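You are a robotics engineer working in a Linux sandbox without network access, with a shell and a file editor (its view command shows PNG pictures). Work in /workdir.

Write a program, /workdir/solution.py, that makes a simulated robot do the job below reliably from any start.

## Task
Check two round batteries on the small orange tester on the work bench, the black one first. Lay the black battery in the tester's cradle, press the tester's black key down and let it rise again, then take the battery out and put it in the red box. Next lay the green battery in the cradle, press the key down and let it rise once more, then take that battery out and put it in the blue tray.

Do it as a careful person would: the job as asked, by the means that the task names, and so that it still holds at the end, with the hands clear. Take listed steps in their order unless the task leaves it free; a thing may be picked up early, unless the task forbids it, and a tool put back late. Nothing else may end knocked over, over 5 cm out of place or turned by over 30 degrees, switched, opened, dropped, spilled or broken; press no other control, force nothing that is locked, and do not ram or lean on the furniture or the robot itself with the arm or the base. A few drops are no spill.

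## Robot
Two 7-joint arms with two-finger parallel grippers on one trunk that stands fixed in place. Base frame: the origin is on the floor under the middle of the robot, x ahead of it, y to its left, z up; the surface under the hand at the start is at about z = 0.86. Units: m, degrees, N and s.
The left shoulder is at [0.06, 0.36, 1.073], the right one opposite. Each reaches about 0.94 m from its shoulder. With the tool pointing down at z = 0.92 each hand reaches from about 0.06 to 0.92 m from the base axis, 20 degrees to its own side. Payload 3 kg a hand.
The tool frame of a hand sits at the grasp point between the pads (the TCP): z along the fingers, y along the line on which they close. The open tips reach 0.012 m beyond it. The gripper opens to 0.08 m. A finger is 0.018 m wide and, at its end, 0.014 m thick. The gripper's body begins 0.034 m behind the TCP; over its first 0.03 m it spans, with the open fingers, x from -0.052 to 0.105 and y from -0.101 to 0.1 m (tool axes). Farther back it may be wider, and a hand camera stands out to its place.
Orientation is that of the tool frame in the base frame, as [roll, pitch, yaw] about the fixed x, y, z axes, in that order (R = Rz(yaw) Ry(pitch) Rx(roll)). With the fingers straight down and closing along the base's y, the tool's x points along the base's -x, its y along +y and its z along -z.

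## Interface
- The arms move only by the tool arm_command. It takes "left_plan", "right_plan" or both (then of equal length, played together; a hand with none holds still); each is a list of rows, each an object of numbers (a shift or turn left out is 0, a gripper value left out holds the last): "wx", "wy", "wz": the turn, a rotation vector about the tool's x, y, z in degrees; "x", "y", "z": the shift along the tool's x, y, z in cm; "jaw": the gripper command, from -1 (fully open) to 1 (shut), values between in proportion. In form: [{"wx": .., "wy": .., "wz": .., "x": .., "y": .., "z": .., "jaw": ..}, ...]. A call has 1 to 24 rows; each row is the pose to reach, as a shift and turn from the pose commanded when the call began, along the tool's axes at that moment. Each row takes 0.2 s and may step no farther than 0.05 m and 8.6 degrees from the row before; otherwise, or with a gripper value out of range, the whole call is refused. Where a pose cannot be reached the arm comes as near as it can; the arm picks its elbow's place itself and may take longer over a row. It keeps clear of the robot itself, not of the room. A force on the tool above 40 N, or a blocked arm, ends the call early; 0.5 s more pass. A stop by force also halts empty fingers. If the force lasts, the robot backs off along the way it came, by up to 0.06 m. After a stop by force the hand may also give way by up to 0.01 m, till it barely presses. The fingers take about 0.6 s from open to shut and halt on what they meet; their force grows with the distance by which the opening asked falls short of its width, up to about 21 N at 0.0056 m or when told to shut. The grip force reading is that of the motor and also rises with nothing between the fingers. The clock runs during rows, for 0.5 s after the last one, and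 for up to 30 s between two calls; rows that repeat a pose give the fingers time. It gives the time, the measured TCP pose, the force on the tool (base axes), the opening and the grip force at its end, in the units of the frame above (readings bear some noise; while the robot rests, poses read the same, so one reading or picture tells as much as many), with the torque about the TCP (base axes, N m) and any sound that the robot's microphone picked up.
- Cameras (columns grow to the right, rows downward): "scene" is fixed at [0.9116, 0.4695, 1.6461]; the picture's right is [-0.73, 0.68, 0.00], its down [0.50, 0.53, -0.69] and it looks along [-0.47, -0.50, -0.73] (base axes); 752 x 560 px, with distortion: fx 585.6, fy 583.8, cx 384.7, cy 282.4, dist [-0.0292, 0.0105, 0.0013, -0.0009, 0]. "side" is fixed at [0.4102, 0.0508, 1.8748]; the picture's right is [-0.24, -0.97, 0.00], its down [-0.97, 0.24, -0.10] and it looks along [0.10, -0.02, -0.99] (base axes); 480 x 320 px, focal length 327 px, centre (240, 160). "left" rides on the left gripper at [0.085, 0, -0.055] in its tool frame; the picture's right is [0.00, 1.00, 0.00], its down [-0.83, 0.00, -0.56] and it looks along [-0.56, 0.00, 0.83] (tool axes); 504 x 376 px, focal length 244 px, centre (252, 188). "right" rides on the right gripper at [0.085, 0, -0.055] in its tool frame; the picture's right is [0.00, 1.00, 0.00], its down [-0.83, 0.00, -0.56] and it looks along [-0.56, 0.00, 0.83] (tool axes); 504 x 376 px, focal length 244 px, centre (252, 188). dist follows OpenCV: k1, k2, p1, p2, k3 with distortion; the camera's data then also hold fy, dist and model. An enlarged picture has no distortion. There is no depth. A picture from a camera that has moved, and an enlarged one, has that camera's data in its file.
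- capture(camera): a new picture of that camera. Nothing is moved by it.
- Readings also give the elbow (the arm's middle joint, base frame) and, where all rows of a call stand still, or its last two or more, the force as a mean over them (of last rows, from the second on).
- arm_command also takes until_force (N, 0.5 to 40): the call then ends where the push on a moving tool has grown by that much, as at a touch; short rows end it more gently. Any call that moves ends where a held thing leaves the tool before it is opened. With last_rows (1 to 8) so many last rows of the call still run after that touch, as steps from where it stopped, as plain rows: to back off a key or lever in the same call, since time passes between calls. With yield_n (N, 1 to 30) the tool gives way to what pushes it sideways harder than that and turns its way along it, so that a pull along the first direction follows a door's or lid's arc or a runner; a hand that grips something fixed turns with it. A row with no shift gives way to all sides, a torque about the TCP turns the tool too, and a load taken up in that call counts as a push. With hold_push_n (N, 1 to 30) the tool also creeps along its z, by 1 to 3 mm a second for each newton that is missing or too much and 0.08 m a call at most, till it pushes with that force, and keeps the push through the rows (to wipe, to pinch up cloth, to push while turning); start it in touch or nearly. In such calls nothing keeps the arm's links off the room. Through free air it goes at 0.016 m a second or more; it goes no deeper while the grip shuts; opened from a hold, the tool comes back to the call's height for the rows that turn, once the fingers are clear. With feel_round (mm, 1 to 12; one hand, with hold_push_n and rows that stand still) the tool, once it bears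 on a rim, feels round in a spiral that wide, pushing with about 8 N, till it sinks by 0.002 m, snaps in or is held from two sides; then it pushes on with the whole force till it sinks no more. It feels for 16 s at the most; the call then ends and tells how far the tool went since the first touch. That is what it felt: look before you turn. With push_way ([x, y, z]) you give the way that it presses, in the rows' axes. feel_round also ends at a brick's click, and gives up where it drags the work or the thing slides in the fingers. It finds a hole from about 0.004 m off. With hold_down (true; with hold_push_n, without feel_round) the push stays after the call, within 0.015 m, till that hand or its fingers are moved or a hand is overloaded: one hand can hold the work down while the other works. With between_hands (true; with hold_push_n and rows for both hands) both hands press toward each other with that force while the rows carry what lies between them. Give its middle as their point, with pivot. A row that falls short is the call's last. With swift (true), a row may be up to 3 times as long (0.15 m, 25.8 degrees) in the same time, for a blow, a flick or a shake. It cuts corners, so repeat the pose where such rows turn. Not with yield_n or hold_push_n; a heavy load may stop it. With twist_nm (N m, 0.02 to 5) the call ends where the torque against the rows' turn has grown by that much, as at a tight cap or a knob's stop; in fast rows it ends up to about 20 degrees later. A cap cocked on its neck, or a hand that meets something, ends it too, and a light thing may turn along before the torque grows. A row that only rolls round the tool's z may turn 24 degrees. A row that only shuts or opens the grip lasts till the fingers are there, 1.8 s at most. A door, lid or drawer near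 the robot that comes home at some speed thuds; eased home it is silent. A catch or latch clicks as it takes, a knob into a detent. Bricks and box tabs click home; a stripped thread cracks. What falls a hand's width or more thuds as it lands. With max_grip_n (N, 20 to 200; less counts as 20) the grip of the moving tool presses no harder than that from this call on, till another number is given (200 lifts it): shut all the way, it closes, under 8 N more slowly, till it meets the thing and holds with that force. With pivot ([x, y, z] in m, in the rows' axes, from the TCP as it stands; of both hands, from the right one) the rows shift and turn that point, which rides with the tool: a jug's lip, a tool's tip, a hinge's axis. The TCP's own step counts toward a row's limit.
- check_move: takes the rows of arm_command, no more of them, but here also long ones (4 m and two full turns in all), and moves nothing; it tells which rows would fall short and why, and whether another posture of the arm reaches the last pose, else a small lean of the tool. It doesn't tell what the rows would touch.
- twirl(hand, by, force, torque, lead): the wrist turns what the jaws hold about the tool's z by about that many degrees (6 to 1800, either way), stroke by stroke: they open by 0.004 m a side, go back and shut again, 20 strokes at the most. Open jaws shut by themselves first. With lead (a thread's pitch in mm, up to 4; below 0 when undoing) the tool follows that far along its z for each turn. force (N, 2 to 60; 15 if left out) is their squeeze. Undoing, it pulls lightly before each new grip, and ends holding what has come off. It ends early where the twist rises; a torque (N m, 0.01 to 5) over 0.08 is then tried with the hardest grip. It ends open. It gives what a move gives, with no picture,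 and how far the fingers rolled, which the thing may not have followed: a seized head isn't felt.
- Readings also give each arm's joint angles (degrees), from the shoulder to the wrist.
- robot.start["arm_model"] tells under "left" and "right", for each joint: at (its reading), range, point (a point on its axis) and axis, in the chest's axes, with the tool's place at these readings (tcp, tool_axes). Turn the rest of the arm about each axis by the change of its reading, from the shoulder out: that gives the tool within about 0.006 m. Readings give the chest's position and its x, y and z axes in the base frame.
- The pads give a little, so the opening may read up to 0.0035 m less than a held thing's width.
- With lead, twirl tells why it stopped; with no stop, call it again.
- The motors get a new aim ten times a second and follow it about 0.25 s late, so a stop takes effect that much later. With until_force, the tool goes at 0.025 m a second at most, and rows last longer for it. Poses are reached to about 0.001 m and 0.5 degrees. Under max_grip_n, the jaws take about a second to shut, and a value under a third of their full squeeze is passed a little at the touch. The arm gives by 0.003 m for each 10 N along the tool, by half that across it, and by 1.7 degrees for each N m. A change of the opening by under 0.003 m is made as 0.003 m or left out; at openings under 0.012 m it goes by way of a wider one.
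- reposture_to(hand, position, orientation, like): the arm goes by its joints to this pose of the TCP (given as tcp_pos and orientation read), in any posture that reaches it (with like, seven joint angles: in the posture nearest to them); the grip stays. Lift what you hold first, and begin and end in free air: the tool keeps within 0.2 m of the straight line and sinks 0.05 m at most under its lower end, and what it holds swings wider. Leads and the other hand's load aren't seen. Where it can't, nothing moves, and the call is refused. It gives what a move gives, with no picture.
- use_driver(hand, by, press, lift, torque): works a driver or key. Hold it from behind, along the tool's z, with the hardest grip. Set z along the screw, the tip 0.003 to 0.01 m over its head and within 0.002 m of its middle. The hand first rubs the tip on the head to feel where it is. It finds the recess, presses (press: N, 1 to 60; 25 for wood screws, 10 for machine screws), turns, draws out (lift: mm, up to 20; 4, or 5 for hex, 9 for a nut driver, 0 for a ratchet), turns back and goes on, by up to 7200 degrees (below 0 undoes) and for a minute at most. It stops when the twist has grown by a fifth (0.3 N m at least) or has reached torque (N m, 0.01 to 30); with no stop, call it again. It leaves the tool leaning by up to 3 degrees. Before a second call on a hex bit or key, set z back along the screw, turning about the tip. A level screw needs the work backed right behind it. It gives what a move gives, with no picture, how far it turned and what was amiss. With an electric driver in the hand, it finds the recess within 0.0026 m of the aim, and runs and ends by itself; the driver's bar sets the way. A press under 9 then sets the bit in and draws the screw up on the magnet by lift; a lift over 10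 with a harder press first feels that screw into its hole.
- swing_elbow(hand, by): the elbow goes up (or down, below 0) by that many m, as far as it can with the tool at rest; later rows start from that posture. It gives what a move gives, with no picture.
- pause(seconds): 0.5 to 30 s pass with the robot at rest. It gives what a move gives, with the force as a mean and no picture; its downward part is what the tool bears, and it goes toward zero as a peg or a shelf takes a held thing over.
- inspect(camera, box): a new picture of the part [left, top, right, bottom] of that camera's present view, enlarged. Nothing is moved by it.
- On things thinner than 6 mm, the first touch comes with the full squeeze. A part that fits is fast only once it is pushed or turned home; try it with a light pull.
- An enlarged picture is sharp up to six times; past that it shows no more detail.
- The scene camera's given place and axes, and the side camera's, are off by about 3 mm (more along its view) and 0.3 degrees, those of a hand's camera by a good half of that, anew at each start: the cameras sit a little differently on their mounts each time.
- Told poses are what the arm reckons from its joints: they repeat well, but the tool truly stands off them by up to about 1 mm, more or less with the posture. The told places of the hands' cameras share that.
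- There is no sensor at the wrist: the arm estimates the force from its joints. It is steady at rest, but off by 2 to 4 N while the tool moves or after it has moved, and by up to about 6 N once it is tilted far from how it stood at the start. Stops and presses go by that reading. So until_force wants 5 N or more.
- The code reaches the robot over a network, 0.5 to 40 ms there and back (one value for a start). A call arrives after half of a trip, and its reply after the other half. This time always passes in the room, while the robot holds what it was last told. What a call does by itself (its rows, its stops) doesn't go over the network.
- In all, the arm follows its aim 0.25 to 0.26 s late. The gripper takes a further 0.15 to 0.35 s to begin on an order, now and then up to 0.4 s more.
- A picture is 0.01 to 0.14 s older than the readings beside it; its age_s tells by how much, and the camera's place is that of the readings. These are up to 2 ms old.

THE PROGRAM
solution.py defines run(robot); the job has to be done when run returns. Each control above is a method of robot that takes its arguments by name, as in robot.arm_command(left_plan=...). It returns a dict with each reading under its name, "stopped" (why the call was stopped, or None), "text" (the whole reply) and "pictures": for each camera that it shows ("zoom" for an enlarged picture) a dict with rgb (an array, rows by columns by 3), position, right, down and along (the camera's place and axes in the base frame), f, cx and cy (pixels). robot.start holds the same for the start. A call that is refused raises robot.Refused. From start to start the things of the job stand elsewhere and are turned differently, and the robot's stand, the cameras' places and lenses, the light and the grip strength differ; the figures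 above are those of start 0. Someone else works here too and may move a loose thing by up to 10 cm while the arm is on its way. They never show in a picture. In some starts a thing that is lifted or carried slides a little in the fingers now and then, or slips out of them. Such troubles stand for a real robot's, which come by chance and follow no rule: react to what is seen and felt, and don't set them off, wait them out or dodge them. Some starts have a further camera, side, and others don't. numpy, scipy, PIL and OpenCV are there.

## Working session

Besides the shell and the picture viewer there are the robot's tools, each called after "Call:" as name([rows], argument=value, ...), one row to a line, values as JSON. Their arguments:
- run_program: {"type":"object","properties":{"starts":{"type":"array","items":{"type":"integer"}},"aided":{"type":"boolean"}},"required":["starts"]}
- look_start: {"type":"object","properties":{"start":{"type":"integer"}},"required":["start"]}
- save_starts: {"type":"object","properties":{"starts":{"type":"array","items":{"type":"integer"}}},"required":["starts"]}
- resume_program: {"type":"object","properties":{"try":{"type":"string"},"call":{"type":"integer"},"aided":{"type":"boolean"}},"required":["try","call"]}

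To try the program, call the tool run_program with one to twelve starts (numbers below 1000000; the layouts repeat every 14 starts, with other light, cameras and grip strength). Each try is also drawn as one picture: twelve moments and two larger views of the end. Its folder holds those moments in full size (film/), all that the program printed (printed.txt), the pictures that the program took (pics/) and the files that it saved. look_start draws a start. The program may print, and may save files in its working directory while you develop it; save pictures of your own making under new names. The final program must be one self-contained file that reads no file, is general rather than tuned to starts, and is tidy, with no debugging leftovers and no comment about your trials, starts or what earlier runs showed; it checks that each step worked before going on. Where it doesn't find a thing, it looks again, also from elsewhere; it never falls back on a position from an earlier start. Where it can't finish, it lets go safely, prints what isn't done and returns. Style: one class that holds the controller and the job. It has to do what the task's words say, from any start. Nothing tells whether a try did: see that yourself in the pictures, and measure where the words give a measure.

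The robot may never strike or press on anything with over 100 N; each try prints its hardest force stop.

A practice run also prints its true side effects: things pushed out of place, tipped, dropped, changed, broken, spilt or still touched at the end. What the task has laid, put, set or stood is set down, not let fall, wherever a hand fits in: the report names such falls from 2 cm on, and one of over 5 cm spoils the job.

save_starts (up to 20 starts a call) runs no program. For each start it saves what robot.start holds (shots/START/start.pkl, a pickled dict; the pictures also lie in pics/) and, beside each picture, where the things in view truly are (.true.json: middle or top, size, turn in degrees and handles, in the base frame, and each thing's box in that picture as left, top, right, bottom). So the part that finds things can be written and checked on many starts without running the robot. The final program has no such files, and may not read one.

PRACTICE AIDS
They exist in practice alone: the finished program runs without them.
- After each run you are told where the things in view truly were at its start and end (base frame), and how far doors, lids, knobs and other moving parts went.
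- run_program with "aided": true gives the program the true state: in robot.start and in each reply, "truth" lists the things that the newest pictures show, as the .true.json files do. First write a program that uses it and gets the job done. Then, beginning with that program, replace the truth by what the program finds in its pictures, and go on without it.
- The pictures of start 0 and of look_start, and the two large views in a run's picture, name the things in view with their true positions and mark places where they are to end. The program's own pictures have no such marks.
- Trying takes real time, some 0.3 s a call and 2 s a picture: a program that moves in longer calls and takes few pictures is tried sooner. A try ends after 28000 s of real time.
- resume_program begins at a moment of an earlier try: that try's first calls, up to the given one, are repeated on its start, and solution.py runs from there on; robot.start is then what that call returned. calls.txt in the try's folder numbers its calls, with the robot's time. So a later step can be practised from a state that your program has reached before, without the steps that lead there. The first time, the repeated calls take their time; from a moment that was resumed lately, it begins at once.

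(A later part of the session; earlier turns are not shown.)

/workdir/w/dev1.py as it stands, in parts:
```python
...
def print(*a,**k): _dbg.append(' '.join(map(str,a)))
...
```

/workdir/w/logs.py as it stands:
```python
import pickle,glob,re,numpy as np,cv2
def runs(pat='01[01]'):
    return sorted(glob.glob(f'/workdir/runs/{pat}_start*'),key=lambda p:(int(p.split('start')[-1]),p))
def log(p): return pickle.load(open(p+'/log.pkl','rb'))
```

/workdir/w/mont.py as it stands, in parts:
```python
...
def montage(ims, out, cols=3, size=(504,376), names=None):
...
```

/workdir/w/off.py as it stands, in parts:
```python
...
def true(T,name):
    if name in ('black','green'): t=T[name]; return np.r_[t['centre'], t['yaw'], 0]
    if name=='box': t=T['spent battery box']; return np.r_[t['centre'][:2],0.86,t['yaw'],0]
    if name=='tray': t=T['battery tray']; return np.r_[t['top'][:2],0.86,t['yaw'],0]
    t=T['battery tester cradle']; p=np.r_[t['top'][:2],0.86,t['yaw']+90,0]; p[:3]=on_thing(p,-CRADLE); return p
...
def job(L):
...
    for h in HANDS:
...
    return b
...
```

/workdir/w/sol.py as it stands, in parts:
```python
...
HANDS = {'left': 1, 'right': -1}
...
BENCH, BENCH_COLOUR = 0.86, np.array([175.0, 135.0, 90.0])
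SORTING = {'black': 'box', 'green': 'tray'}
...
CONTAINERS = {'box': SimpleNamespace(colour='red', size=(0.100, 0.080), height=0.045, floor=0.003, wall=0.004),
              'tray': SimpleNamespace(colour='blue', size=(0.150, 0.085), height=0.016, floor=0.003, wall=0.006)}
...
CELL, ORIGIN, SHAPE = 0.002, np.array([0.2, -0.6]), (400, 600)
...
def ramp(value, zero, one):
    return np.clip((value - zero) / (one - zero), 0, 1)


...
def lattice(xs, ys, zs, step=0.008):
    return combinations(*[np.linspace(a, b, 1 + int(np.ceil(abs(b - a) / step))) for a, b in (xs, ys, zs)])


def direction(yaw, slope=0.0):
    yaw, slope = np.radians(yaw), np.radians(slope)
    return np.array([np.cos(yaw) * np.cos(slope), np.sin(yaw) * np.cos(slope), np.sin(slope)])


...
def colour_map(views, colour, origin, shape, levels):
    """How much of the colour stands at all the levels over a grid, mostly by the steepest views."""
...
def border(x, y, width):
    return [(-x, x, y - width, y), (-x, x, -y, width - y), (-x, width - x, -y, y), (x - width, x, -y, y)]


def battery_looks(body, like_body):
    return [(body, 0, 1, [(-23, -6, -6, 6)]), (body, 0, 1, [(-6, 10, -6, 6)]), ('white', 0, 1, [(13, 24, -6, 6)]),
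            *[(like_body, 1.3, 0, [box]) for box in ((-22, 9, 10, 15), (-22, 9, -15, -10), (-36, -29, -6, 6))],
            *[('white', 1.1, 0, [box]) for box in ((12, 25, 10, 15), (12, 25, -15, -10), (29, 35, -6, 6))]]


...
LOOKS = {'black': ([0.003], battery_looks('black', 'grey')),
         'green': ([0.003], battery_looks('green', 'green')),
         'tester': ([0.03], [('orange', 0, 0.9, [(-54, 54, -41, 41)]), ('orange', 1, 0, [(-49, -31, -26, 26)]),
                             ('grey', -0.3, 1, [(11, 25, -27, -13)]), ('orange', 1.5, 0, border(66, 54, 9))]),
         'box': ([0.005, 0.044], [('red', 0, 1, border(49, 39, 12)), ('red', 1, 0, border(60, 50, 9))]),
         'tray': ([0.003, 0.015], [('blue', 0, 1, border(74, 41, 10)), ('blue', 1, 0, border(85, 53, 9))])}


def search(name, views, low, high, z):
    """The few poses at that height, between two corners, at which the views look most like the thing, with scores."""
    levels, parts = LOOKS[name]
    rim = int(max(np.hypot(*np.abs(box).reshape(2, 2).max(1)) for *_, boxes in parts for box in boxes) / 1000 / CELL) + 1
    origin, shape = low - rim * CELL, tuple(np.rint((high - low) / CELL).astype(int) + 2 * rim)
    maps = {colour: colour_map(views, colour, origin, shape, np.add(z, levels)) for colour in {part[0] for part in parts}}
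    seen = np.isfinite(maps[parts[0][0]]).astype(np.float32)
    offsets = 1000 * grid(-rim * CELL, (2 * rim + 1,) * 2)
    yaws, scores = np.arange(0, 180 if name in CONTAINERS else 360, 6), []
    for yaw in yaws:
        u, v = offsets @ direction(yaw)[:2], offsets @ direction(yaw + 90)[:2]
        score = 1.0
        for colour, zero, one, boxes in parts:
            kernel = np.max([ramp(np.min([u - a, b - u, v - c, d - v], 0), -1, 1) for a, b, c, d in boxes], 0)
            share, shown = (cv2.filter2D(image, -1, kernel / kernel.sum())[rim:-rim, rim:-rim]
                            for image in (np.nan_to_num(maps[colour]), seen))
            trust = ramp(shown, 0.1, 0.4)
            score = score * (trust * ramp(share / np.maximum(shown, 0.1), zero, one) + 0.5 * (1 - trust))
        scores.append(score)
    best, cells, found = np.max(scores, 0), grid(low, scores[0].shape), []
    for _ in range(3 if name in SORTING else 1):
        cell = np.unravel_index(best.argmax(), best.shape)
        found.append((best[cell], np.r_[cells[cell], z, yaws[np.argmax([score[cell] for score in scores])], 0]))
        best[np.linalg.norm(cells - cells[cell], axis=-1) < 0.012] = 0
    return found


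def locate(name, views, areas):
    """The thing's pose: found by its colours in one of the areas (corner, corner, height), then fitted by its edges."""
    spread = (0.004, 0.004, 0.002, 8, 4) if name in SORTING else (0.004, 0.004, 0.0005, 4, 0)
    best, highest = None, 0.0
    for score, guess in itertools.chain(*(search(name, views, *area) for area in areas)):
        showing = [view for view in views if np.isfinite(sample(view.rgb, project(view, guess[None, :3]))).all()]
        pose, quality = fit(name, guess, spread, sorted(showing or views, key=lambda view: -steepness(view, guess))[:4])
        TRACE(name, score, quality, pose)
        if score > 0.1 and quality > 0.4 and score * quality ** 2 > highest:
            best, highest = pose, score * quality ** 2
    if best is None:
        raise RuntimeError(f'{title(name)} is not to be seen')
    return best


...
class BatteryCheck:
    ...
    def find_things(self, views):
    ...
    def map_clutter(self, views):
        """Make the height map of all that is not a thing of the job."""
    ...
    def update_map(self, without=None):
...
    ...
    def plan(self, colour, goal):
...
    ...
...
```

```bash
                for slide, tip in ((0, 0), (0.004, -10), (0.004, 10))]
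        battery, quality = max(fits, key=lambda result: result[1])
        TRACE('held', 1, quality, battery)
        if quality > 0.45:
            pose = self.measured(held.hand)
            held.centre, held.axis = (battery[:3] - pose[:3]) @ attitude(pose), direction(*battery[3:]) @ attitude(pose)

    def read_display(self, hand):
        """The figures on the tester's display, as seen from straight above."""
        tester = self.things['tester']
        view = self.close_up(hand, on_thing(tester, DISPLAY, TESTER_HEIGHT), 0.03)
        offsets = DISPLAY + 0.00025 * (np.moveaxis(np.indices((65, 201)), 0, -1) - [32, 100])
        points = on_thing(tester, (0, 0), TESTER_HEIGHT) + offsets @ [direction(tester[3]), direction(tester[3] + 90)]
        patch = np.log(np.nan_to_num(sample(view.rgb, project(view, points))[..., 1]) + 30)
        return cv2.GaussianBlur(patch, (0, 0), 2) - cv2.GaussianBlur(patch, (0, 0), 10)

    # ---------------------------------------------------------------------------------------------- planning
    def update_map(self, without=None):
        """Put the things of the job on the height map, and widen it by each margin."""
        heights, cells, tester = self.clutter.copy(), grid(ORIGIN, SHAPE), self.things['tester']
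        heights[within(tester, np.add(TESTER_SIZE, 0.002), cells)] = TESTER_HEIGHT
        heights[within(tester, (CRADLE_LENGTH, TESTER_SIZE[1] + 0.002), cells, (CRADLE[0], 0))] = WALL_HEIGHT
        for name, kind in CONTAINERS.items():
            heights[within(self.things[name], np.add(kind.size, 0.002), cells)] = kind.height
            inside = within(self.things[name], np.subtract(kind.size, 2 * kind.wall), cells)
            heights[inside] = np.maximum(self.clutter[inside], kind.floor)
        for colour in SORTING.keys() & self.things.keys() - {self.held.colour if self.held else without}:
            under = within(self.things[colour], (LENGTH, 2 * RADIUS), cells)
            heights[under] = np.maximum(heights[under], self.things[colour][2] + RADIUS - BENCH)
        for margin in MARGINS:
            disc = cv2.getStructuringElement(cv2.MORPH_ELLIPSE, (2 * round(margin / CELL) + 1,) * 2)
            self.tops[margin] = BENCH + cv2.dilate(heights, disc)

    def headroom(self, poses, points, margin):
        """For each pose, how high the points of the hand stay above the map."""
        world = poses[:, None, :3] + points @ attitude(poses).transpose(0, 2, 1)
        cells = np.clip(np.rint((world[..., :2] - ORIGIN) / CELL).astype(int), 0, np.array(SHAPE) - 1)
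        return (world[..., 2] - self.tops[margin][cells[..., 0], cells[..., 1]]).min(1)

    def cost(self, hand, poses, points):
        """How awkward the poses are for the arm and how close to other things; infinite where they can't be had."""
        stretch, twist = arm_strain(hand, poses)
        stretch, twist = np.maximum(stretch, arm_strain(hand, poses + 0.045 * UP)[0]), np.abs(twist)
        cost = (0.1 * np.abs(poses[:, 4]) + 150 * np.maximum(stretch - 0.695, 0)
                + 0.004 * twist + 0.12 * np.maximum(twist - 110, 0) + 0.7 * self.parked(hand))
        cost[(stretch > MAX_STRETCH) | (twist > MAX_TWIST)] = np.inf
        for margin, penalty in zip(MARGINS, (np.inf, 12.0, 3.0, 1.0)):
            live = np.flatnonzero(np.isfinite(cost))
            if len(live):
                cost[live[self.headroom(poses[live], points, margin) < 0]] += penalty
        return cost

    def grasps(self, colour):
        """All ways to take the battery, best first, each with the place that it will have in the fingers."""
        battery, tester = self.things[colour].copy(), self.things['tester']
        seated, floor = self.lies_in(colour, 'tester'), battery[2] - RADIUS
        if seated:
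            battery[2:] = BENCH + SEAT_HEIGHT + RADIUS, tester[3] + 180 * (abs(wrap(battery[3] - tester[3])) > 90), 0
        elif floor < BENCH + 0.002:
            battery[2], battery[4], floor = BENCH + RADIUS, 0, BENCH
        on_tester = within(tester, TESTER_SIZE, battery)
        if on_tester:
            floor = BENCH + WALL_HEIGHT
        ways = [(turn, shift, ACROSS) for turn in (0, 180) for shift in ((0,) if seated else (0, -0.008, 0.008))]
        if not seated:
            ways += [(90, 0, ENDWISE), (-90, 0, ENDWISE)]
        lift, found = 0.0 if on_tester else 0.002, []
        for hand, (turn, shift, gap) in itertools.product(HANDS, ways):
            poses = combinations([0], [0], [0], [battery[3] + turn], np.arange(-28, 29, 4), [0])
            poses[:, 2] = floor + tip_drop(poses[:, 4])
            frames, along = attitude(poses), shift + bite(poses[:, 4])
            depth = (battery[2] - poses[:, 2] - frames[:, 2, 0] * along) / frames[:, 2, 2]
            poses[:, :2] = battery[:2] - frames[:, :2, 0] * along[:, None] - frames[:, :2, 2] * depth[:, None]
            costs = self.cost(hand, poses + 0.003 * UP, hand_points(gap)) + 250 * abs(shift) + 6 * (gap == ENDWISE)
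            costs += 3 * (seated and abs(wrap(battery[3] + turn - tester[3])) > 90)
            found += [SimpleNamespace(colour=colour, hand=hand, pose=pose, gap=gap, lift=lift, cost=cost,
                                      centre=(battery[:3] - pose[:3] - [0, 0, lift]) @ frame,
                                      axis=direction(*battery[3:]) @ frame)
                      for pose, frame, cost in zip(poses, frames, costs) if np.isfinite(cost)]
        return sorted(found, key=lambda grasp: grasp.cost)

    def free_spots(self):
        room = CELL * cv2.distanceTransform((self.tops[MARGINS[0]] < BENCH + 0.004).astype(np.uint8), cv2.DIST_L2, 5)
        spots = combinations(np.arange(0.44, 0.69, 0.02), np.arange(-0.3, 0.31, 0.02))
        cells = np.rint((spots - ORIGIN) / CELL).astype(int)
        merit = np.minimum(room[cells[:, 0], cells[:, 1]], 0.11) - 0.2 * np.linalg.norm(spots - [0.58, 0], axis=1)
        return spots[np.argsort(-merit)[:3]]

    def release(self, held, goal):
        """The best pose in which to let go of the held battery at the goal, with its cost."""
        tester, lifts, pitches, max_slope = self.things['tester'], [0], np.arange(-28, 29, 4), 16
        if goal == 'tester':
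            if held.gap == ENDWISE:
                return None, np.inf
            spots, floor = on_thing(tester, CRADLE)[None, :2], BENCH + SEAT_HEIGHT
            spins, pitches, max_slope = [tester[3] + 180 * (held.axis[0] > 0)], np.arange(-28, 29, 2), 4.5
        elif goal == 'bench':
            spots, floor, spins = self.free_spots(), BENCH, np.arange(0, 360, 15)
        else:
            kind, container = CONTAINERS[goal], self.things[goal]
            count = int((kind.size[0] - 0.06) / 0.014)
            spots = np.array([on_thing(container, (0.007 * k, 0))[:2] for k in range(-count, count + 1)])
            floor, spins, lifts = BENCH + kind.floor, container[3] + np.arange(0, 360, 15), [0, 0.006, 0.013]
        options = combinations(range(len(spots)), lifts, spins, pitches)
        spots, lifts = spots[options[:, 0].astype(int)], options[:, 1]
        poses = np.c_[np.zeros((len(options), 3)), options[:, 2:], np.zeros(len(options))]
        axes, offsets = attitude(poses) @ held.axis, attitude(poses) @ held.centre
        slopes = np.degrees(np.arcsin(np.abs(axes[:, 2])))
        tips_down = (BENCH + WALL_HEIGHT if goal == 'tester' else floor) + tip_drop(poses[:, 4])
        battery_down = floor + RADIUS + LENGTH / 2 * np.abs(axes[:, 2]) - offsets[:, 2]
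        poses[:, :3] = np.c_[spots - offsets[:, :2], np.maximum(tips_down, battery_down) + lifts]
        costs = 0.3 * slopes + 1000 * lifts + 0.003 * np.abs(wrap(poses[:, 3] - held.pose[3]))
        if goal == 'tester':
            costs += 3 * (held.axis[0] > 0)
        elif goal == 'bench':
            costs += 0.05 * np.abs(wrap(np.degrees(np.arctan2(axes[:, 1], axes[:, 0])) - tester[3]))
        else:
            costs += 15 * np.linalg.norm(spots - self.things[goal][:2], axis=1)
        poses, costs = poses[slopes < max_slope], costs[slopes < max_slope]
        if not len(poses):
            return None, np.inf
        costs += self.cost(held.hand, poses + 0.003 * UP, hand_points(held.gap, None if goal == 'tester' else held))
        return poses[costs.argmin()], costs.min()

    def release_pose(self):
        """Where to let go of the held battery: at its goal, or on the bench if it has to be taken anew."""
        for self.held.goal in (self.held.goal, 'bench'):
            pose, cost = self.release(self.held, self.held.goal)
            if np.isfinite(cost):
                return pose
        raise RuntimeError(f'there is no room to set {title(self.held.colour)} down')

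    def plan(self, colour, goal):
        """Choose a grasp from which the battery can go to the goal, or else by way of a free spot on the bench."""
        self.update_map(without=colour)
        grasps, best, lowest = self.grasps(colour), None, np.inf
        for target, detour in ((goal, 0.0), ('bench', 14.0)):
            for grasp in grasps:
                if grasp.cost + detour < lowest:
                    cost = grasp.cost + detour + self.release(grasp, target)[1]
                    if cost < lowest:
                        best, lowest, grasp.goal = grasp, cost, target
        if best is None:
            raise RuntimeError(f'there is no room to grasp {title(colour)}')
        return best

    def key_pose(self, hands):
        """Which of the hands presses the key, and the pose in which its shut fingers touch it."""
        tester = self.things['tester']
        poses = combinations([0], [0], [0], tester[3] + np.array([0, -30, 30]), np.arange(0, 29, 4), [0])
        tips = np.c_[bite(poses[:, 4]), np.zeros(len(poses)), np.full(len(poses), TIP)]
        poses[:, :2] = on_thing(tester, KEY)[:2] - np.einsum('nij,nj->ni', attitude(poses), tips)[:, :2]
        poses[:, 2] = BENCH + KEY_HEIGHT + tip_drop(poses[:, 4])
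        costs = {hand: self.cost(hand, poses - 0.003 * UP, PALM) + 0.03 * np.abs(poses[:, 3] - tester[3])
                 + 3 * self.parked(hand) for hand in hands}
        hand = min(costs, key=lambda hand: costs[hand].min())
        if not np.isfinite(costs[hand].min()):
            raise RuntimeError('there is no room to press the key')
        return hand, poses[costs[hand].argmin()]

    def aside(self, hand, pose):
        """A second, steeper place from which to look at what lies at the pose, on the side that is easier to reach."""
        places = [pose + np.r_[0.055 * direction(pose[3] + turn)[:2], 0.06, 0, 0, 0] for turn in (55, -55)]
        return within_reach(hand, min(places, key=lambda place: arm_strain(hand, place)[0]))

    # ---------------------------------------------------------------------------------------------- moving
    def measured(self, hand):
        matrix = Rotation.from_euler('xyz', self.reply[hand + '_orientation'], degrees=True).as_matrix()
        spin, roll, lean = Rotation.from_matrix(matrix @ DOWN).as_euler('ZXY', degrees=True)
        return np.r_[self.reply[hand + '_tcp_pos'], self.pose[hand][3] + wrap(spin - self.pose[hand][3]), -lean, roll]

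    def at_height(self, hand, z):
        return self.pose[hand] + UP * (z - self.pose[hand][2])

    def follow(self, hand, waypoints, step=0.04, gap=None, settle=0, **options):
        """Move through the waypoints in rows of at most that step, then stand still for so many rows."""
        if gap is not None:
            self.gap[hand] = gap
        poses, previous = [], self.pose[hand]
        for point in waypoints:
            change = point - previous
            count = np.ceil(max(np.linalg.norm(change[:3]) / step, np.linalg.norm(change[3:]) / 7.0) - 1e-6)
            poses += [previous + change * share / count for share in np.arange(1, count + 1)]
            previous = point
        poses += [previous] * settle
        for first in range(0, len(poses), 24):
            start, frame, rows = self.pose[hand], attitude(self.pose[hand]), []
            for pose in poses[first:first + 24]:
                turn = Rotation.from_matrix(frame.T @ attitude(pose)).as_rotvec(degrees=True)
                values = [*(100 * (pose[:3] - start[:3]) @ frame), *turn, 1 - 2 * self.gap[hand] / OPEN]
                rows.append(dict(zip(('x', 'y', 'z', 'wx', 'wy', 'wz', 'jaw'), map(float, values))))
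            self.reply = self.robot.arm_command(**{hand + '_plan': rows}, **options)
            self.pose[hand] = pose
            if self.reply['stopped'] or 'out of reach' in self.reply['text']:
                self.pose[hand] = self.measured(hand)
                raise RuntimeError(f"the {hand} arm stopped ({self.reply['stopped'] or 'out of reach'})")

    def set_gap(self, hand, gap):
        self.follow(hand, [], gap=gap, settle=4)

    def creep(self, hand, z):
        self.follow(hand, [self.at_height(hand, z)], step=0.0015, settle=2)

    def rise(self, hand, by):
        """Go up, gently at first."""
        start = self.pose[hand]
        self.follow(hand, [*(start + UP * height for height in (0.001, 0.002, 0.0035, 0.0055, 0.008, 0.013)),
                           within_reach(hand, start + UP * by)], step=0.012)

    def hover(self, hand, goal, gap=None):
        """Go over everything on the way to the pose, or to as much above it as leaves room round the hand."""
        points, start = hand_points(max(self.gap[hand], gap or 0), self.held), self.pose[hand]
        goal = goal + UP * max(0.0, 0.012 - self.headroom(goal[None], points, MARGINS[-1])[0])
        goal = wound(hand, within_reach(hand, goal))
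        distance, turn = np.linalg.norm((goal - start)[:2]), np.linalg.norm((goal - start)[3:])
        path = np.linspace(start, goal, 5 + 4 * int(max(distance / 0.036, turn / 6.8)))
        # A long way is taken high enough to clear the box, wherever it may have been put meanwhile.
        lowest = BENCH + CONTAINERS['box'].height + 0.024 if distance > 0.07 else BENCH
        for _ in range(2):
            path[1:-1] = [within_reach(hand, pose) for pose in path[1:-1]]
            level = max(lowest, (path[:, 2] + 0.012 - self.headroom(path, points, MARGINS[-1])).max())
            path[:, 2] = np.maximum(np.linspace(start[2], goal[2], len(path)), level)
        self.follow(hand, [*path[::4], goal], gap=gap, settle=3)

    def approach(self, hand, pose):
        """Come straight down, on guard, to just above the pose, and take out what is left of a sideways error."""
        self.follow(hand, [wound(hand, pose + 0.009 * UP)], step=0.01, settle=2, until_force=10)
        for _ in range(3):
            error = pose[:2] - self.measured(hand)[:2]
            if np.linalg.norm(error) < 0.0005:
                break
            self.follow(hand, [self.pose[hand] + np.r_[0.7 * error, 0, 0, 0, 0]], settle=2)

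    def touch_down(self, hand, z):
        """Creep down until the fingers rest on something near that height; return where they do."""
        for depth in (0.002, 0.005):
            self.creep(hand, z - depth)
            if self.measured(hand)[2] - self.pose[hand][2] > 0.001:
                break
        return self.measured(hand)[2]

    def parked(self, hand):
        return np.linalg.norm((self.pose[hand] - mirrored(hand, PARK))[:3]) < 0.02

    def park(self, hand):
        if not self.parked(hand):
            above = within_reach(hand, self.at_height(hand, max(self.pose[hand][2], 1.03)))
            self.follow(hand, [above])
            self.follow(hand, [mirrored(hand, PARK)], gap=None if self.held and self.held.hand == hand else OPEN)

    def take_turn(self, hand):
        for other in HANDS.keys() - {hand}:
            self.park(other)

    def get_clear(self):
        """Lift a low hand off whatever it has met, keeping hold of a battery that is still in its fingers."""
        for hand in HANDS:
            if self.held and self.held.hand == hand and not self.gripping():
                with contextlib.suppress(*self.setbacks):
                    gap, self.held = self.reply[hand + '_finger_gap'], None
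                    self.set_gap(hand, min(OPEN, gap + 0.008))
            with contextlib.suppress(*self.setbacks):
                if self.pose[hand][2] < BENCH + 0.07:
                    self.rise(hand, 0.05)
                if self.reply[hand + '_elbow'][2] < shoulder(hand)[2] + 0.06:
                    self.reply = self.robot.swing_elbow(hand=hand, by=0.25)


def run(robot):
    BatteryCheck(robot).run()
E
cat > off.py <<'E'
"""offline harness: real vision code on logged pictures"""
import sys,time,pickle,glob,os,warnings
sys.path.insert(0,'/workdir/w')
import sol; from sol import *; from mont import montage
from logs import runs,log
np.set_printoptions(precision=2,suppress=True,linewidth=220)
def true(T,name):
    if name in ('black','green'): t=T[name]; return np.r_[t['centre'], t['yaw'], 0]
    if name=='box': t=T['spent battery box']; return np.r_[t['centre'][:2],0.86,t['yaw'],0]
    if name=='tray': t=T['battery tray']; return np.r_[t['top'][:2],0.86,t['yaw'],0]
    t=T['battery tester cradle']; p=np.r_[t['top'][:2],0.86,t['yaw']+90,0]; p[:3]=on_thing(p,-CRADLE); return p
def err(q,t,sym=False):
    d=q[:3]-t[:3]; return np.r_[1e3*d@direction(t[3]),1e3*d@direction(t[3]+90),1e3*d[2],wrap(2*(q[3]-t[3]))/2 if sym else wrap(q[3]-t[3]),q[4]-t[4]]
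def job(L):
    start={h+k:v for h in HANDS for k,v in (('_orientation',[180,0,180]),('_tcp_pos',[0.5,0.2*HANDS[h],1.1]),('_finger_gap',0.08))}
    b=BatteryCheck(SimpleNamespace(start=start,Refused=KeyError))
    for h in HANDS:
        b.pose[h]=mirrored(h,PARK)
        b.calibrate(h,[(l['pose'],l['pic']) for l in L if l['tag']=='survey0' and l['hand']==h])
    return b
def V(b,l,masked=True):
    b.reply[l['hand']+'_finger_gap']=l['gap']; b.held=l['held'] and SimpleNamespace(**l['held'])
    v=b.view(l['hand'],l['pose'],l['pic'],masked); b.held=None; return v
def show(v,name=None,pose=None,k=1):
    im=cv2.resize(np.clip(np.nan_to_num(v.rgb),0,255).astype(np.uint8)[:,:,::-1],None,fx=k,fy=k)
    if name:
        for a,c in (project(v,edges(name,pose,v)[0])+0.5)*k-0.5: cv2.line(im,tuple(np.rint(a*16).astype(int)),tuple(np.rint(c*16).astype(int)),(255,0,255),1,cv2.LINE_AA,4)
    return im
col=lambda H:cv2.applyColorMap(np.clip(H[::-1,::-1]*2500,0,255).astype(np.uint8),cv2.COLORMAP_TURBO)
E
cat > t1.py <<'E'
from off import *
ims=[]
for p in runs('014'):
    L=log(p); t0=time.time(); b=job(L); S=[V(b,l) for l in L if l['tag']=='survey0' and l['hand']]; T=L[-1]['truth']; t1=time.time()
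    sol.TRACE=lambda n,s,q,pose: print('  ',n,round(float(s),2),round(q,2),err(pose,true(T,n),n in CONTAINERS))
    b.find_things(S); t2=time.time(); b.map_clutter(S); b.update_map(); t3=time.time()
    print(p,b.gain,t1-t0,t2-t1,t3-t2)
    for c in SORTING:
        g=b.plan(c,'tester'); print(c,g.hand,g.goal,g.pose,g.gap,g.cost)
    print(b.key_pose(HANDS),time.time()-t3)
    ims+=[col(b.tops[0.002]-BENCH),show(S[5])]
montage(ims,'a.png',cols=4,size=(500,350))
E
python t1.py
```

```text
   tester 0.77 0.99 [ 0.47  0.26  0.36 -0.24  0.  ]
   box 0.89 0.91 [-0.75  0.26 -0.86  0.73  0.  ]
   tray 0.92 1.0 [-0.7   0.93  0.04 -0.03  0.  ]
   black 0.34 0.96 [-0.62  0.38  0.76 -0.01 -0.37]
   black 0.09 0.43 [-222.86 -420.2     0.44  -14.84   -1.55]
   black 0.09 0.47 [-234.06 -384.     -3.72   61.76    4.63]
   black 0.02 0.59 [  87.83 -105.64   22.48 -151.8    -5.1 ]
   black 0.0 0.37 [  86.59  -45.4    22.57 -173.99  -10.97]
   black 0.0 0.43 [  93.28  -95.76   21.6  -146.05   -7.74]
   green 0.7 0.99 [-1.42  0.09 -1.79 -0.07 -0.8 ]
   green 0.08 0.31 [-220.66  575.62    1.     -0.95    6.84]
   green 0.07 0.2 [-368.8   -16.98    0.76 -106.25   -8.36]
   green 0.1 0.51 [-235.59  106.5    21.73   62.82    2.94]
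   green 0.02 0.38 [-239.01   99.22   22.34   63.44    2.43]
   green 0.02 0.39 [-231.43  114.67   22.43 -115.06    1.8 ]
/workdir/runs/014_start29 {'left': array([1.11, 1.16, 1.1 ]), 'right': array([0.99, 0.97, 0.91])} 0.16276311874389648 34.469858169555664 2.053318977355957Traceback (most recent call last):
  File "/workdir/w/t1.py", line 9, in <module>
    g=b.plan(c,'tester'); print(c,g.hand,g.goal,g.pose,g.gap,g.cost)
  File "/workdir/w/sol.py", line 846, in plan
    raise RuntimeError(f'there is no room to grasp {title(colour)}')
RuntimeError: there is no room to grasp the black battery
```

View /workdir/w/a.png

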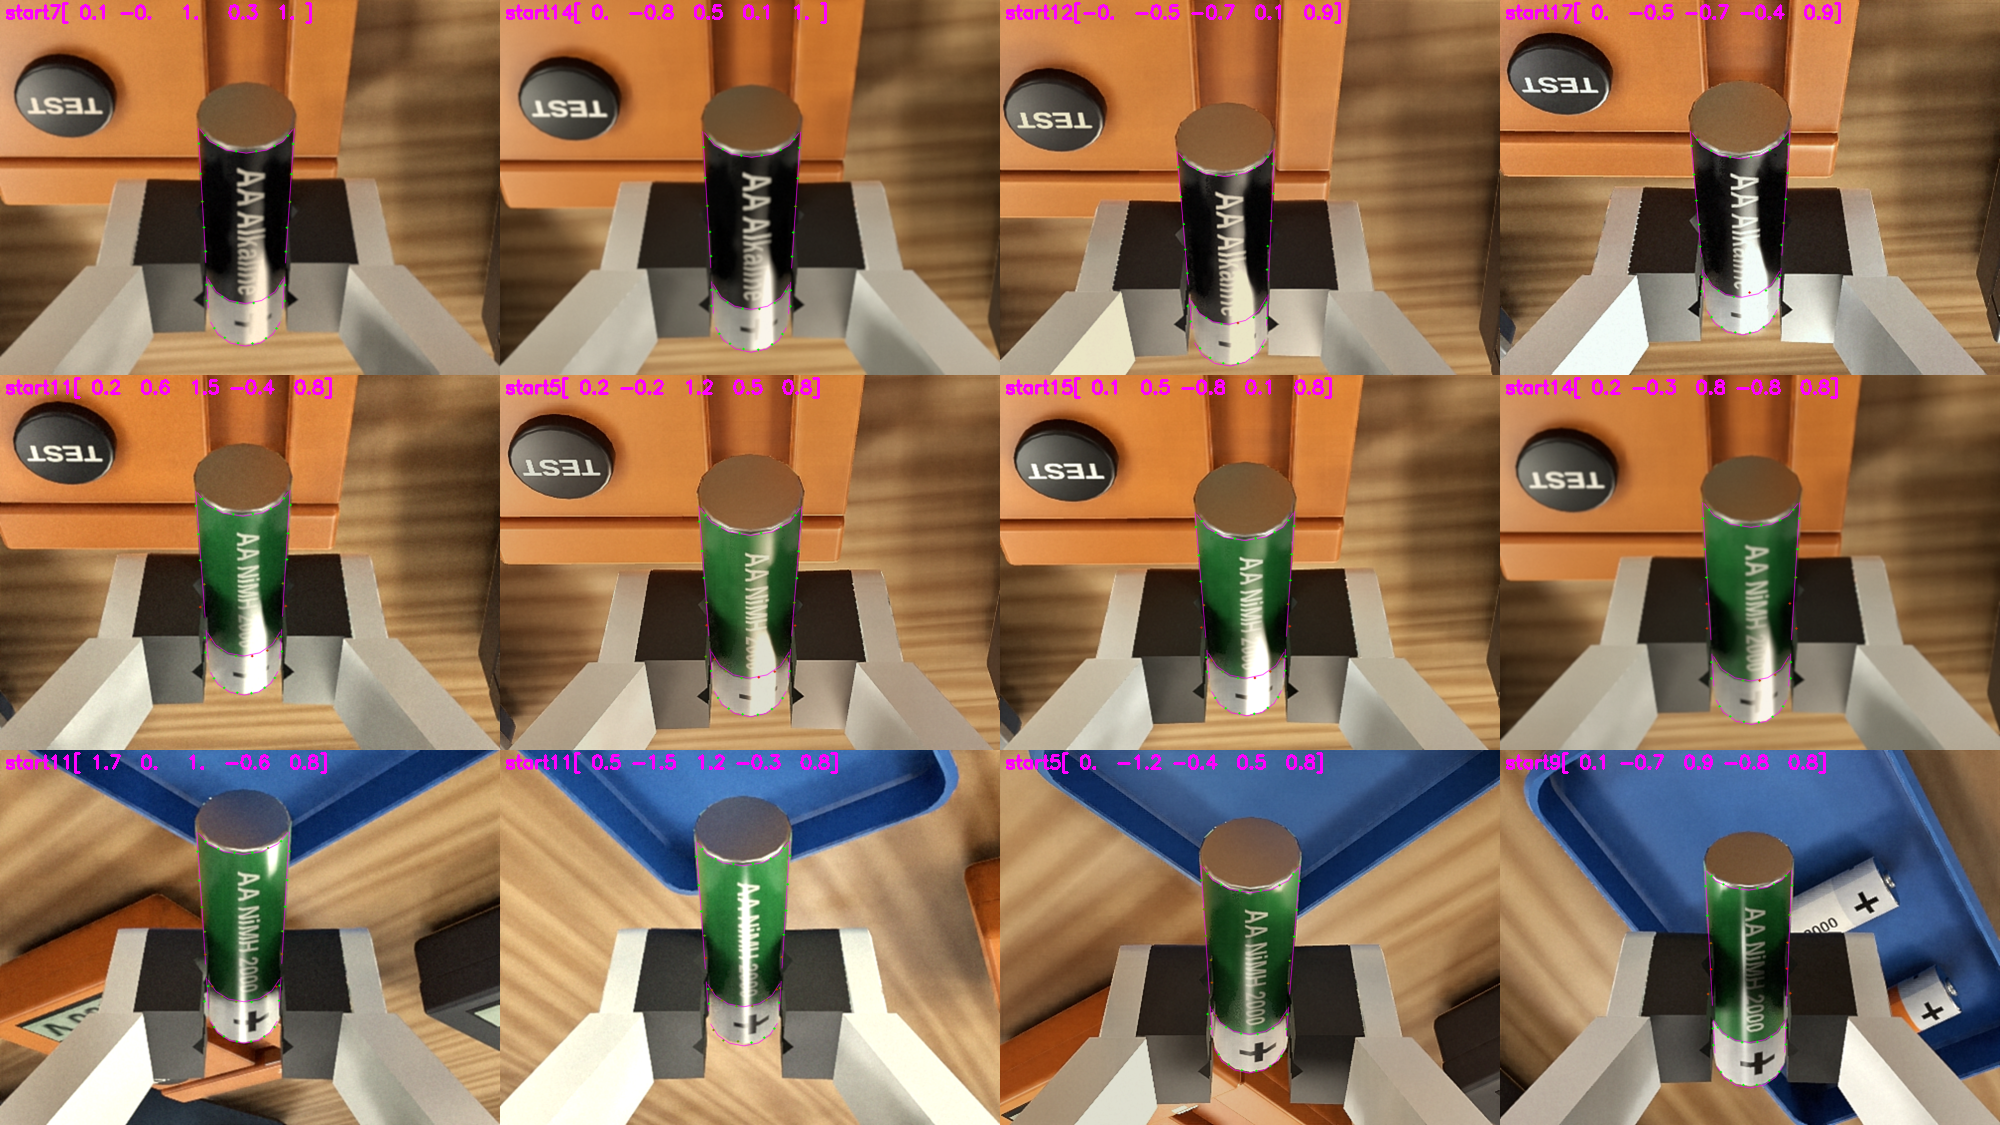

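```bash
cd /workdir/w; python - <<'E'
s=open('sol.py').read()
i=s.index('def search('); j=s.index('def locate(')
s=s[:i]+'''def search(name, views, low, high, z):
    """The few poses at that height, between two corners, at which the views look most like the thing, with scores."""
    levels, parts = LOOKS[name]
    spots = [np.vstack([lattice(box[:2], box[2:], (0, 0), 4 if name in SORTING else 7) for box in boxes]) / 1000
             for *_, boxes in parts]
    rim = 1 + int(np.linalg.norm(np.vstack(spots), axis=1).max() / CELL)
    origin, shape = low - rim * CELL, tuple(np.rint((high - low) / CELL).astype(int) + 2 * rim)
    maps = {colour: colour_map(views, colour, origin, shape, np.add(z, levels)) for colour in {part[0] for part in parts}}
    nearby = cv2.blur(np.nan_to_num(maps[parts[0][0]]), (rim // 2,) * 2)
    cells = rim + np.argwhere(nearby[rim:-rim, rim:-rim] > 0.1)
    yaws = np.arange(0, 180 if name in CONTAINERS else 360, 6)
    scores = np.ones((len(cells), len(yaws)))
    for score, yaw in zip(scores.T, yaws):
        for (colour, zero, one, _), points in zip(parts, spots):
            offsets = np.rint(points[:, :2] @ [direction(yaw)[:2], direction(yaw + 90)[:2]] / CELL).astype(int)
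            values = maps[colour].take((cells @ (shape[1], 1))[:, None] + offsets @ (shape[1], 1))
            shown = np.isfinite(values).sum(1)
            trust = ramp(shown / len(points), 0.1, 0.4)
            score *= trust * ramp(np.nansum(values, 1) / np.maximum(shown, 1), zero, one) + 0.5 * (1 - trust)
    found, places = [], origin + CELL * cells
    while scores.any() and len(found) < (3 if name in SORTING else 1):
        place, turn = np.unravel_index(scores.argmax(), scores.shape)
        found.append((scores[place, turn], np.r_[places[place], z, yaws[turn], 0]))
        scores[np.linalg.norm(places - places[place], axis=1) < 0.012] = 0
    return found


'''+s[j:]
s=s.replace('''    return [(body, 0, 1, [(-23, -6, -6, 6)]), (body, 0, 1, [(-6, 10, -6, 6)]), ('white', 0, 1, [(13, 24, -6, 6)]),
            *[(like_body, 1.3, 0, [box]) for box in ((-22, 9, 10, 15), (-22, 9, -15, -10), (-36, -29, -6, 6))],
            *[('white', 1.1, 0, [box]) for box in ((12, 25, 10, 15), (12, 25, -15, -10), (29, 35, -6, 6))]]''',
'''    return [(body, 0, 1, [(-22, -8, -5, 5)]), (body, 0, 1, [(-5, 9, -5, 5)]), ('white', 0, 1, [(14, 22, -4, 4)]),
            *[(like_body, 1.3, 0, [box]) for box in ((-22, 9, 11, 14), (-22, 9, -14, -11), (-34, -30, -5, 5))],
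            *[('white', 1.1, 0, [box]) for box in ((12, 24, 11, 14), (12, 24, -14, -11), (30, 34, -5, 5))]]''')
s=s.replace("[(-54, 54, -41, 41)]), ('orange', 1, 0, [(-49, -31, -26, 26)])","[(-52, 52, -40, 40)]), ('orange', 1, 0, [(-47, -33, -24, 24)])").replace("[(11, 25, -27, -13)]), ('orange', 1.5, 0, border(66, 54, 9))","[(12, 24, -26, -14)]), ('orange', 1.5, 0, border(65, 53, 7))")
s=s.replace("border(49, 39, 12)), ('red', 1, 0, border(60, 50, 9))","border(47, 37, 7)), ('red', 1, 0, border(60, 50, 7))").replace("border(74, 41, 10)), ('blue', 1, 0, border(85, 53, 9))","border(72, 39, 7)), ('blue', 1, 0, border(85, 53, 7))")
open('sol.py','w').write(s)
E
cat > t1.py <<'E'
from off import *
ims=[]
for p in runs('014'):
    L=log(p); t0=time.time(); b=job(L); S=[V(b,l) for l in L if l['tag']=='survey0' and l['hand']]; T=L[-1]['truth']; t1=time.time()
    sol.TRACE=lambda n,s,q,pose: s*q*q>0.02 and print('  ',n,round(float(s),2),round(q,2),err(pose,true(T,n),n in CONTAINERS))
    b.find_things(S); t2=time.time(); b.map_clutter(S); b.update_map(); t3=time.time()
    print(p,t1-t0,t2-t1,t3-t2)
    pickle.dump((b.things,b.clutter),open(p+'/map.pkl','wb'))
    for c in SORTING:
        try: g=b.plan(c,'tester'); print(c,g.hand,g.goal,g.pose,g.gap,g.cost)
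        except RuntimeError as e: print(e)
    print(b.key_pose(HANDS),time.time()-t3)
    b.update_map()
    ims+=[col(b.tops[0.002]-BENCH)]
montage(ims,'a.png',cols=2,size=(900,600))
E
python t1.py
```

```text
   tester 0.81 0.99 [ 0.47  0.26  0.36 -0.24  0.  ]
   box 0.87 0.91 [-0.75  0.26 -0.86  0.73  0.  ]
   tray 0.87 1.0 [-0.7   0.93  0.04 -0.03  0.  ]
   black 0.38 0.96 [-0.61  0.38  0.76 -0.01 -0.36]
   green 0.7 0.99 [-1.42  0.09 -1.79 -0.07 -0.79]
   green 0.12 0.54 [-235.42  106.94   21.53   63.02    1.62]
/workdir/runs/014_start29 0.1582624912261963 6.3623206615448 1.9318220615386963
there is no room to grasp the black battery
green left tester [  0.45   0.02   0.87 197.93   4.     0.  ] 0.022 1.4117672814615552
('right', array([  0.77,  -0.03,   0.9 , 351.76,   0.  ,   0.  ])) 0.10375261306762695
   tester 0.78 1.0 [-0.83  0.13  0.85 -0.12  0.  ]
   box 0.86 0.87 [-0.21 -0.21 -0.69  0.43  0.  ]
   tray 0.91 1.0 [ 0.34  0.51  0.37 -0.01  0.  ]
   black 0.45 0.93 [-0.75  0.32  0.38 -0.32 -2.02]
   black 0.16 0.51 [-578.07 -129.5     0.3   -15.02    2.21]
   black 0.13 0.43 [-598.75 -112.32    0.13  -78.34    0.35]
   black 0.07 0.57 [-251.77  156.96   23.67   27.46    6.26]
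   green 0.86 0.97 [ 0.4   0.53  0.13 -0.86  0.82]
/workdir/runs/014_start34 0.16092205047607422 5.92985725402832 1.9321112632751465
black left tester [  0.48  -0.05   0.87 230.68  12.     0.  ] 0.022 2.0754233989220614
green left tester [  0.44   0.06   0.87 336.14  12.     0.  ] 0.022 2.144454121170029
('left', array([  0.82,   0.02,   0.91, 351.88,  16.  ,   0.  ])) 0.15670490264892578
   tester 0.81 0.97 [-0.17 -0.09  1.31  0.02  0.  ]
   box 0.88 0.84 [ 0.56  0.77 -1.19 -0.3   0.  ]
   tray 0.84 0.85 [ 0.16  1.32  0.19 -0.    0.  ]
   black 0.27 0.88 [-0.33 -0.52  1.16  0.68 -2.15]
   black 0.09 0.54 [ 455.14 -459.03    2.56   78.49    3.76]
   green 0.8 0.84 [-0.21 -0.03 -0.02  0.31 -0.72]
/workdir/runs/014_start36 0.14416098594665527 5.645487546920776 1.880281686782837
black right tester [  0.46  -0.18   0.87 118.68   0.     0.  ] 0.022 0.8979806847267712
green right tester [  0.32   0.05   0.87 112.31   0.     0.  ] 0.022 0.7402769619061325
('left', array([  0.72,  -0.03,   0.9 , 352.02,   4.  ,   0.  ])) 0.09926462173461914
   tester 0.76 1.0 [-0.91  0.34 -0.22 -0.08  0.  ]
   box 0.93 0.79 [-1.81  0.5  -0.02 -0.52  0.  ]
   tray 0.89 1.0 [-0.31  0.2   0.47 -0.    0.  ]
   black 0.38 0.93 [-0.9   0.02  0.57 -0.78  1.03]
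   green 0.82 0.96 [ 0.01 -0.99  0.55  0.11  0.03]
   green 0.09 0.53 [-196.63 -151.59   22.29   97.88   -1.13]
/workdir/runs/014_start40 0.11735272407531738 5.95578408241272 2.1095051765441895
black right bench [  0.72  -0.26   0.87 189.22 -12.     0.  ] 0.066 11.47237884579834
green right tester [  0.48  -0.15   0.87 164.11   0.     0.  ] 0.022 1.0678707477190847
('right', array([  0.76,  -0.08,   0.9 , 351.92,   0.  ,   0.  ])) 0.6048331260681152
```

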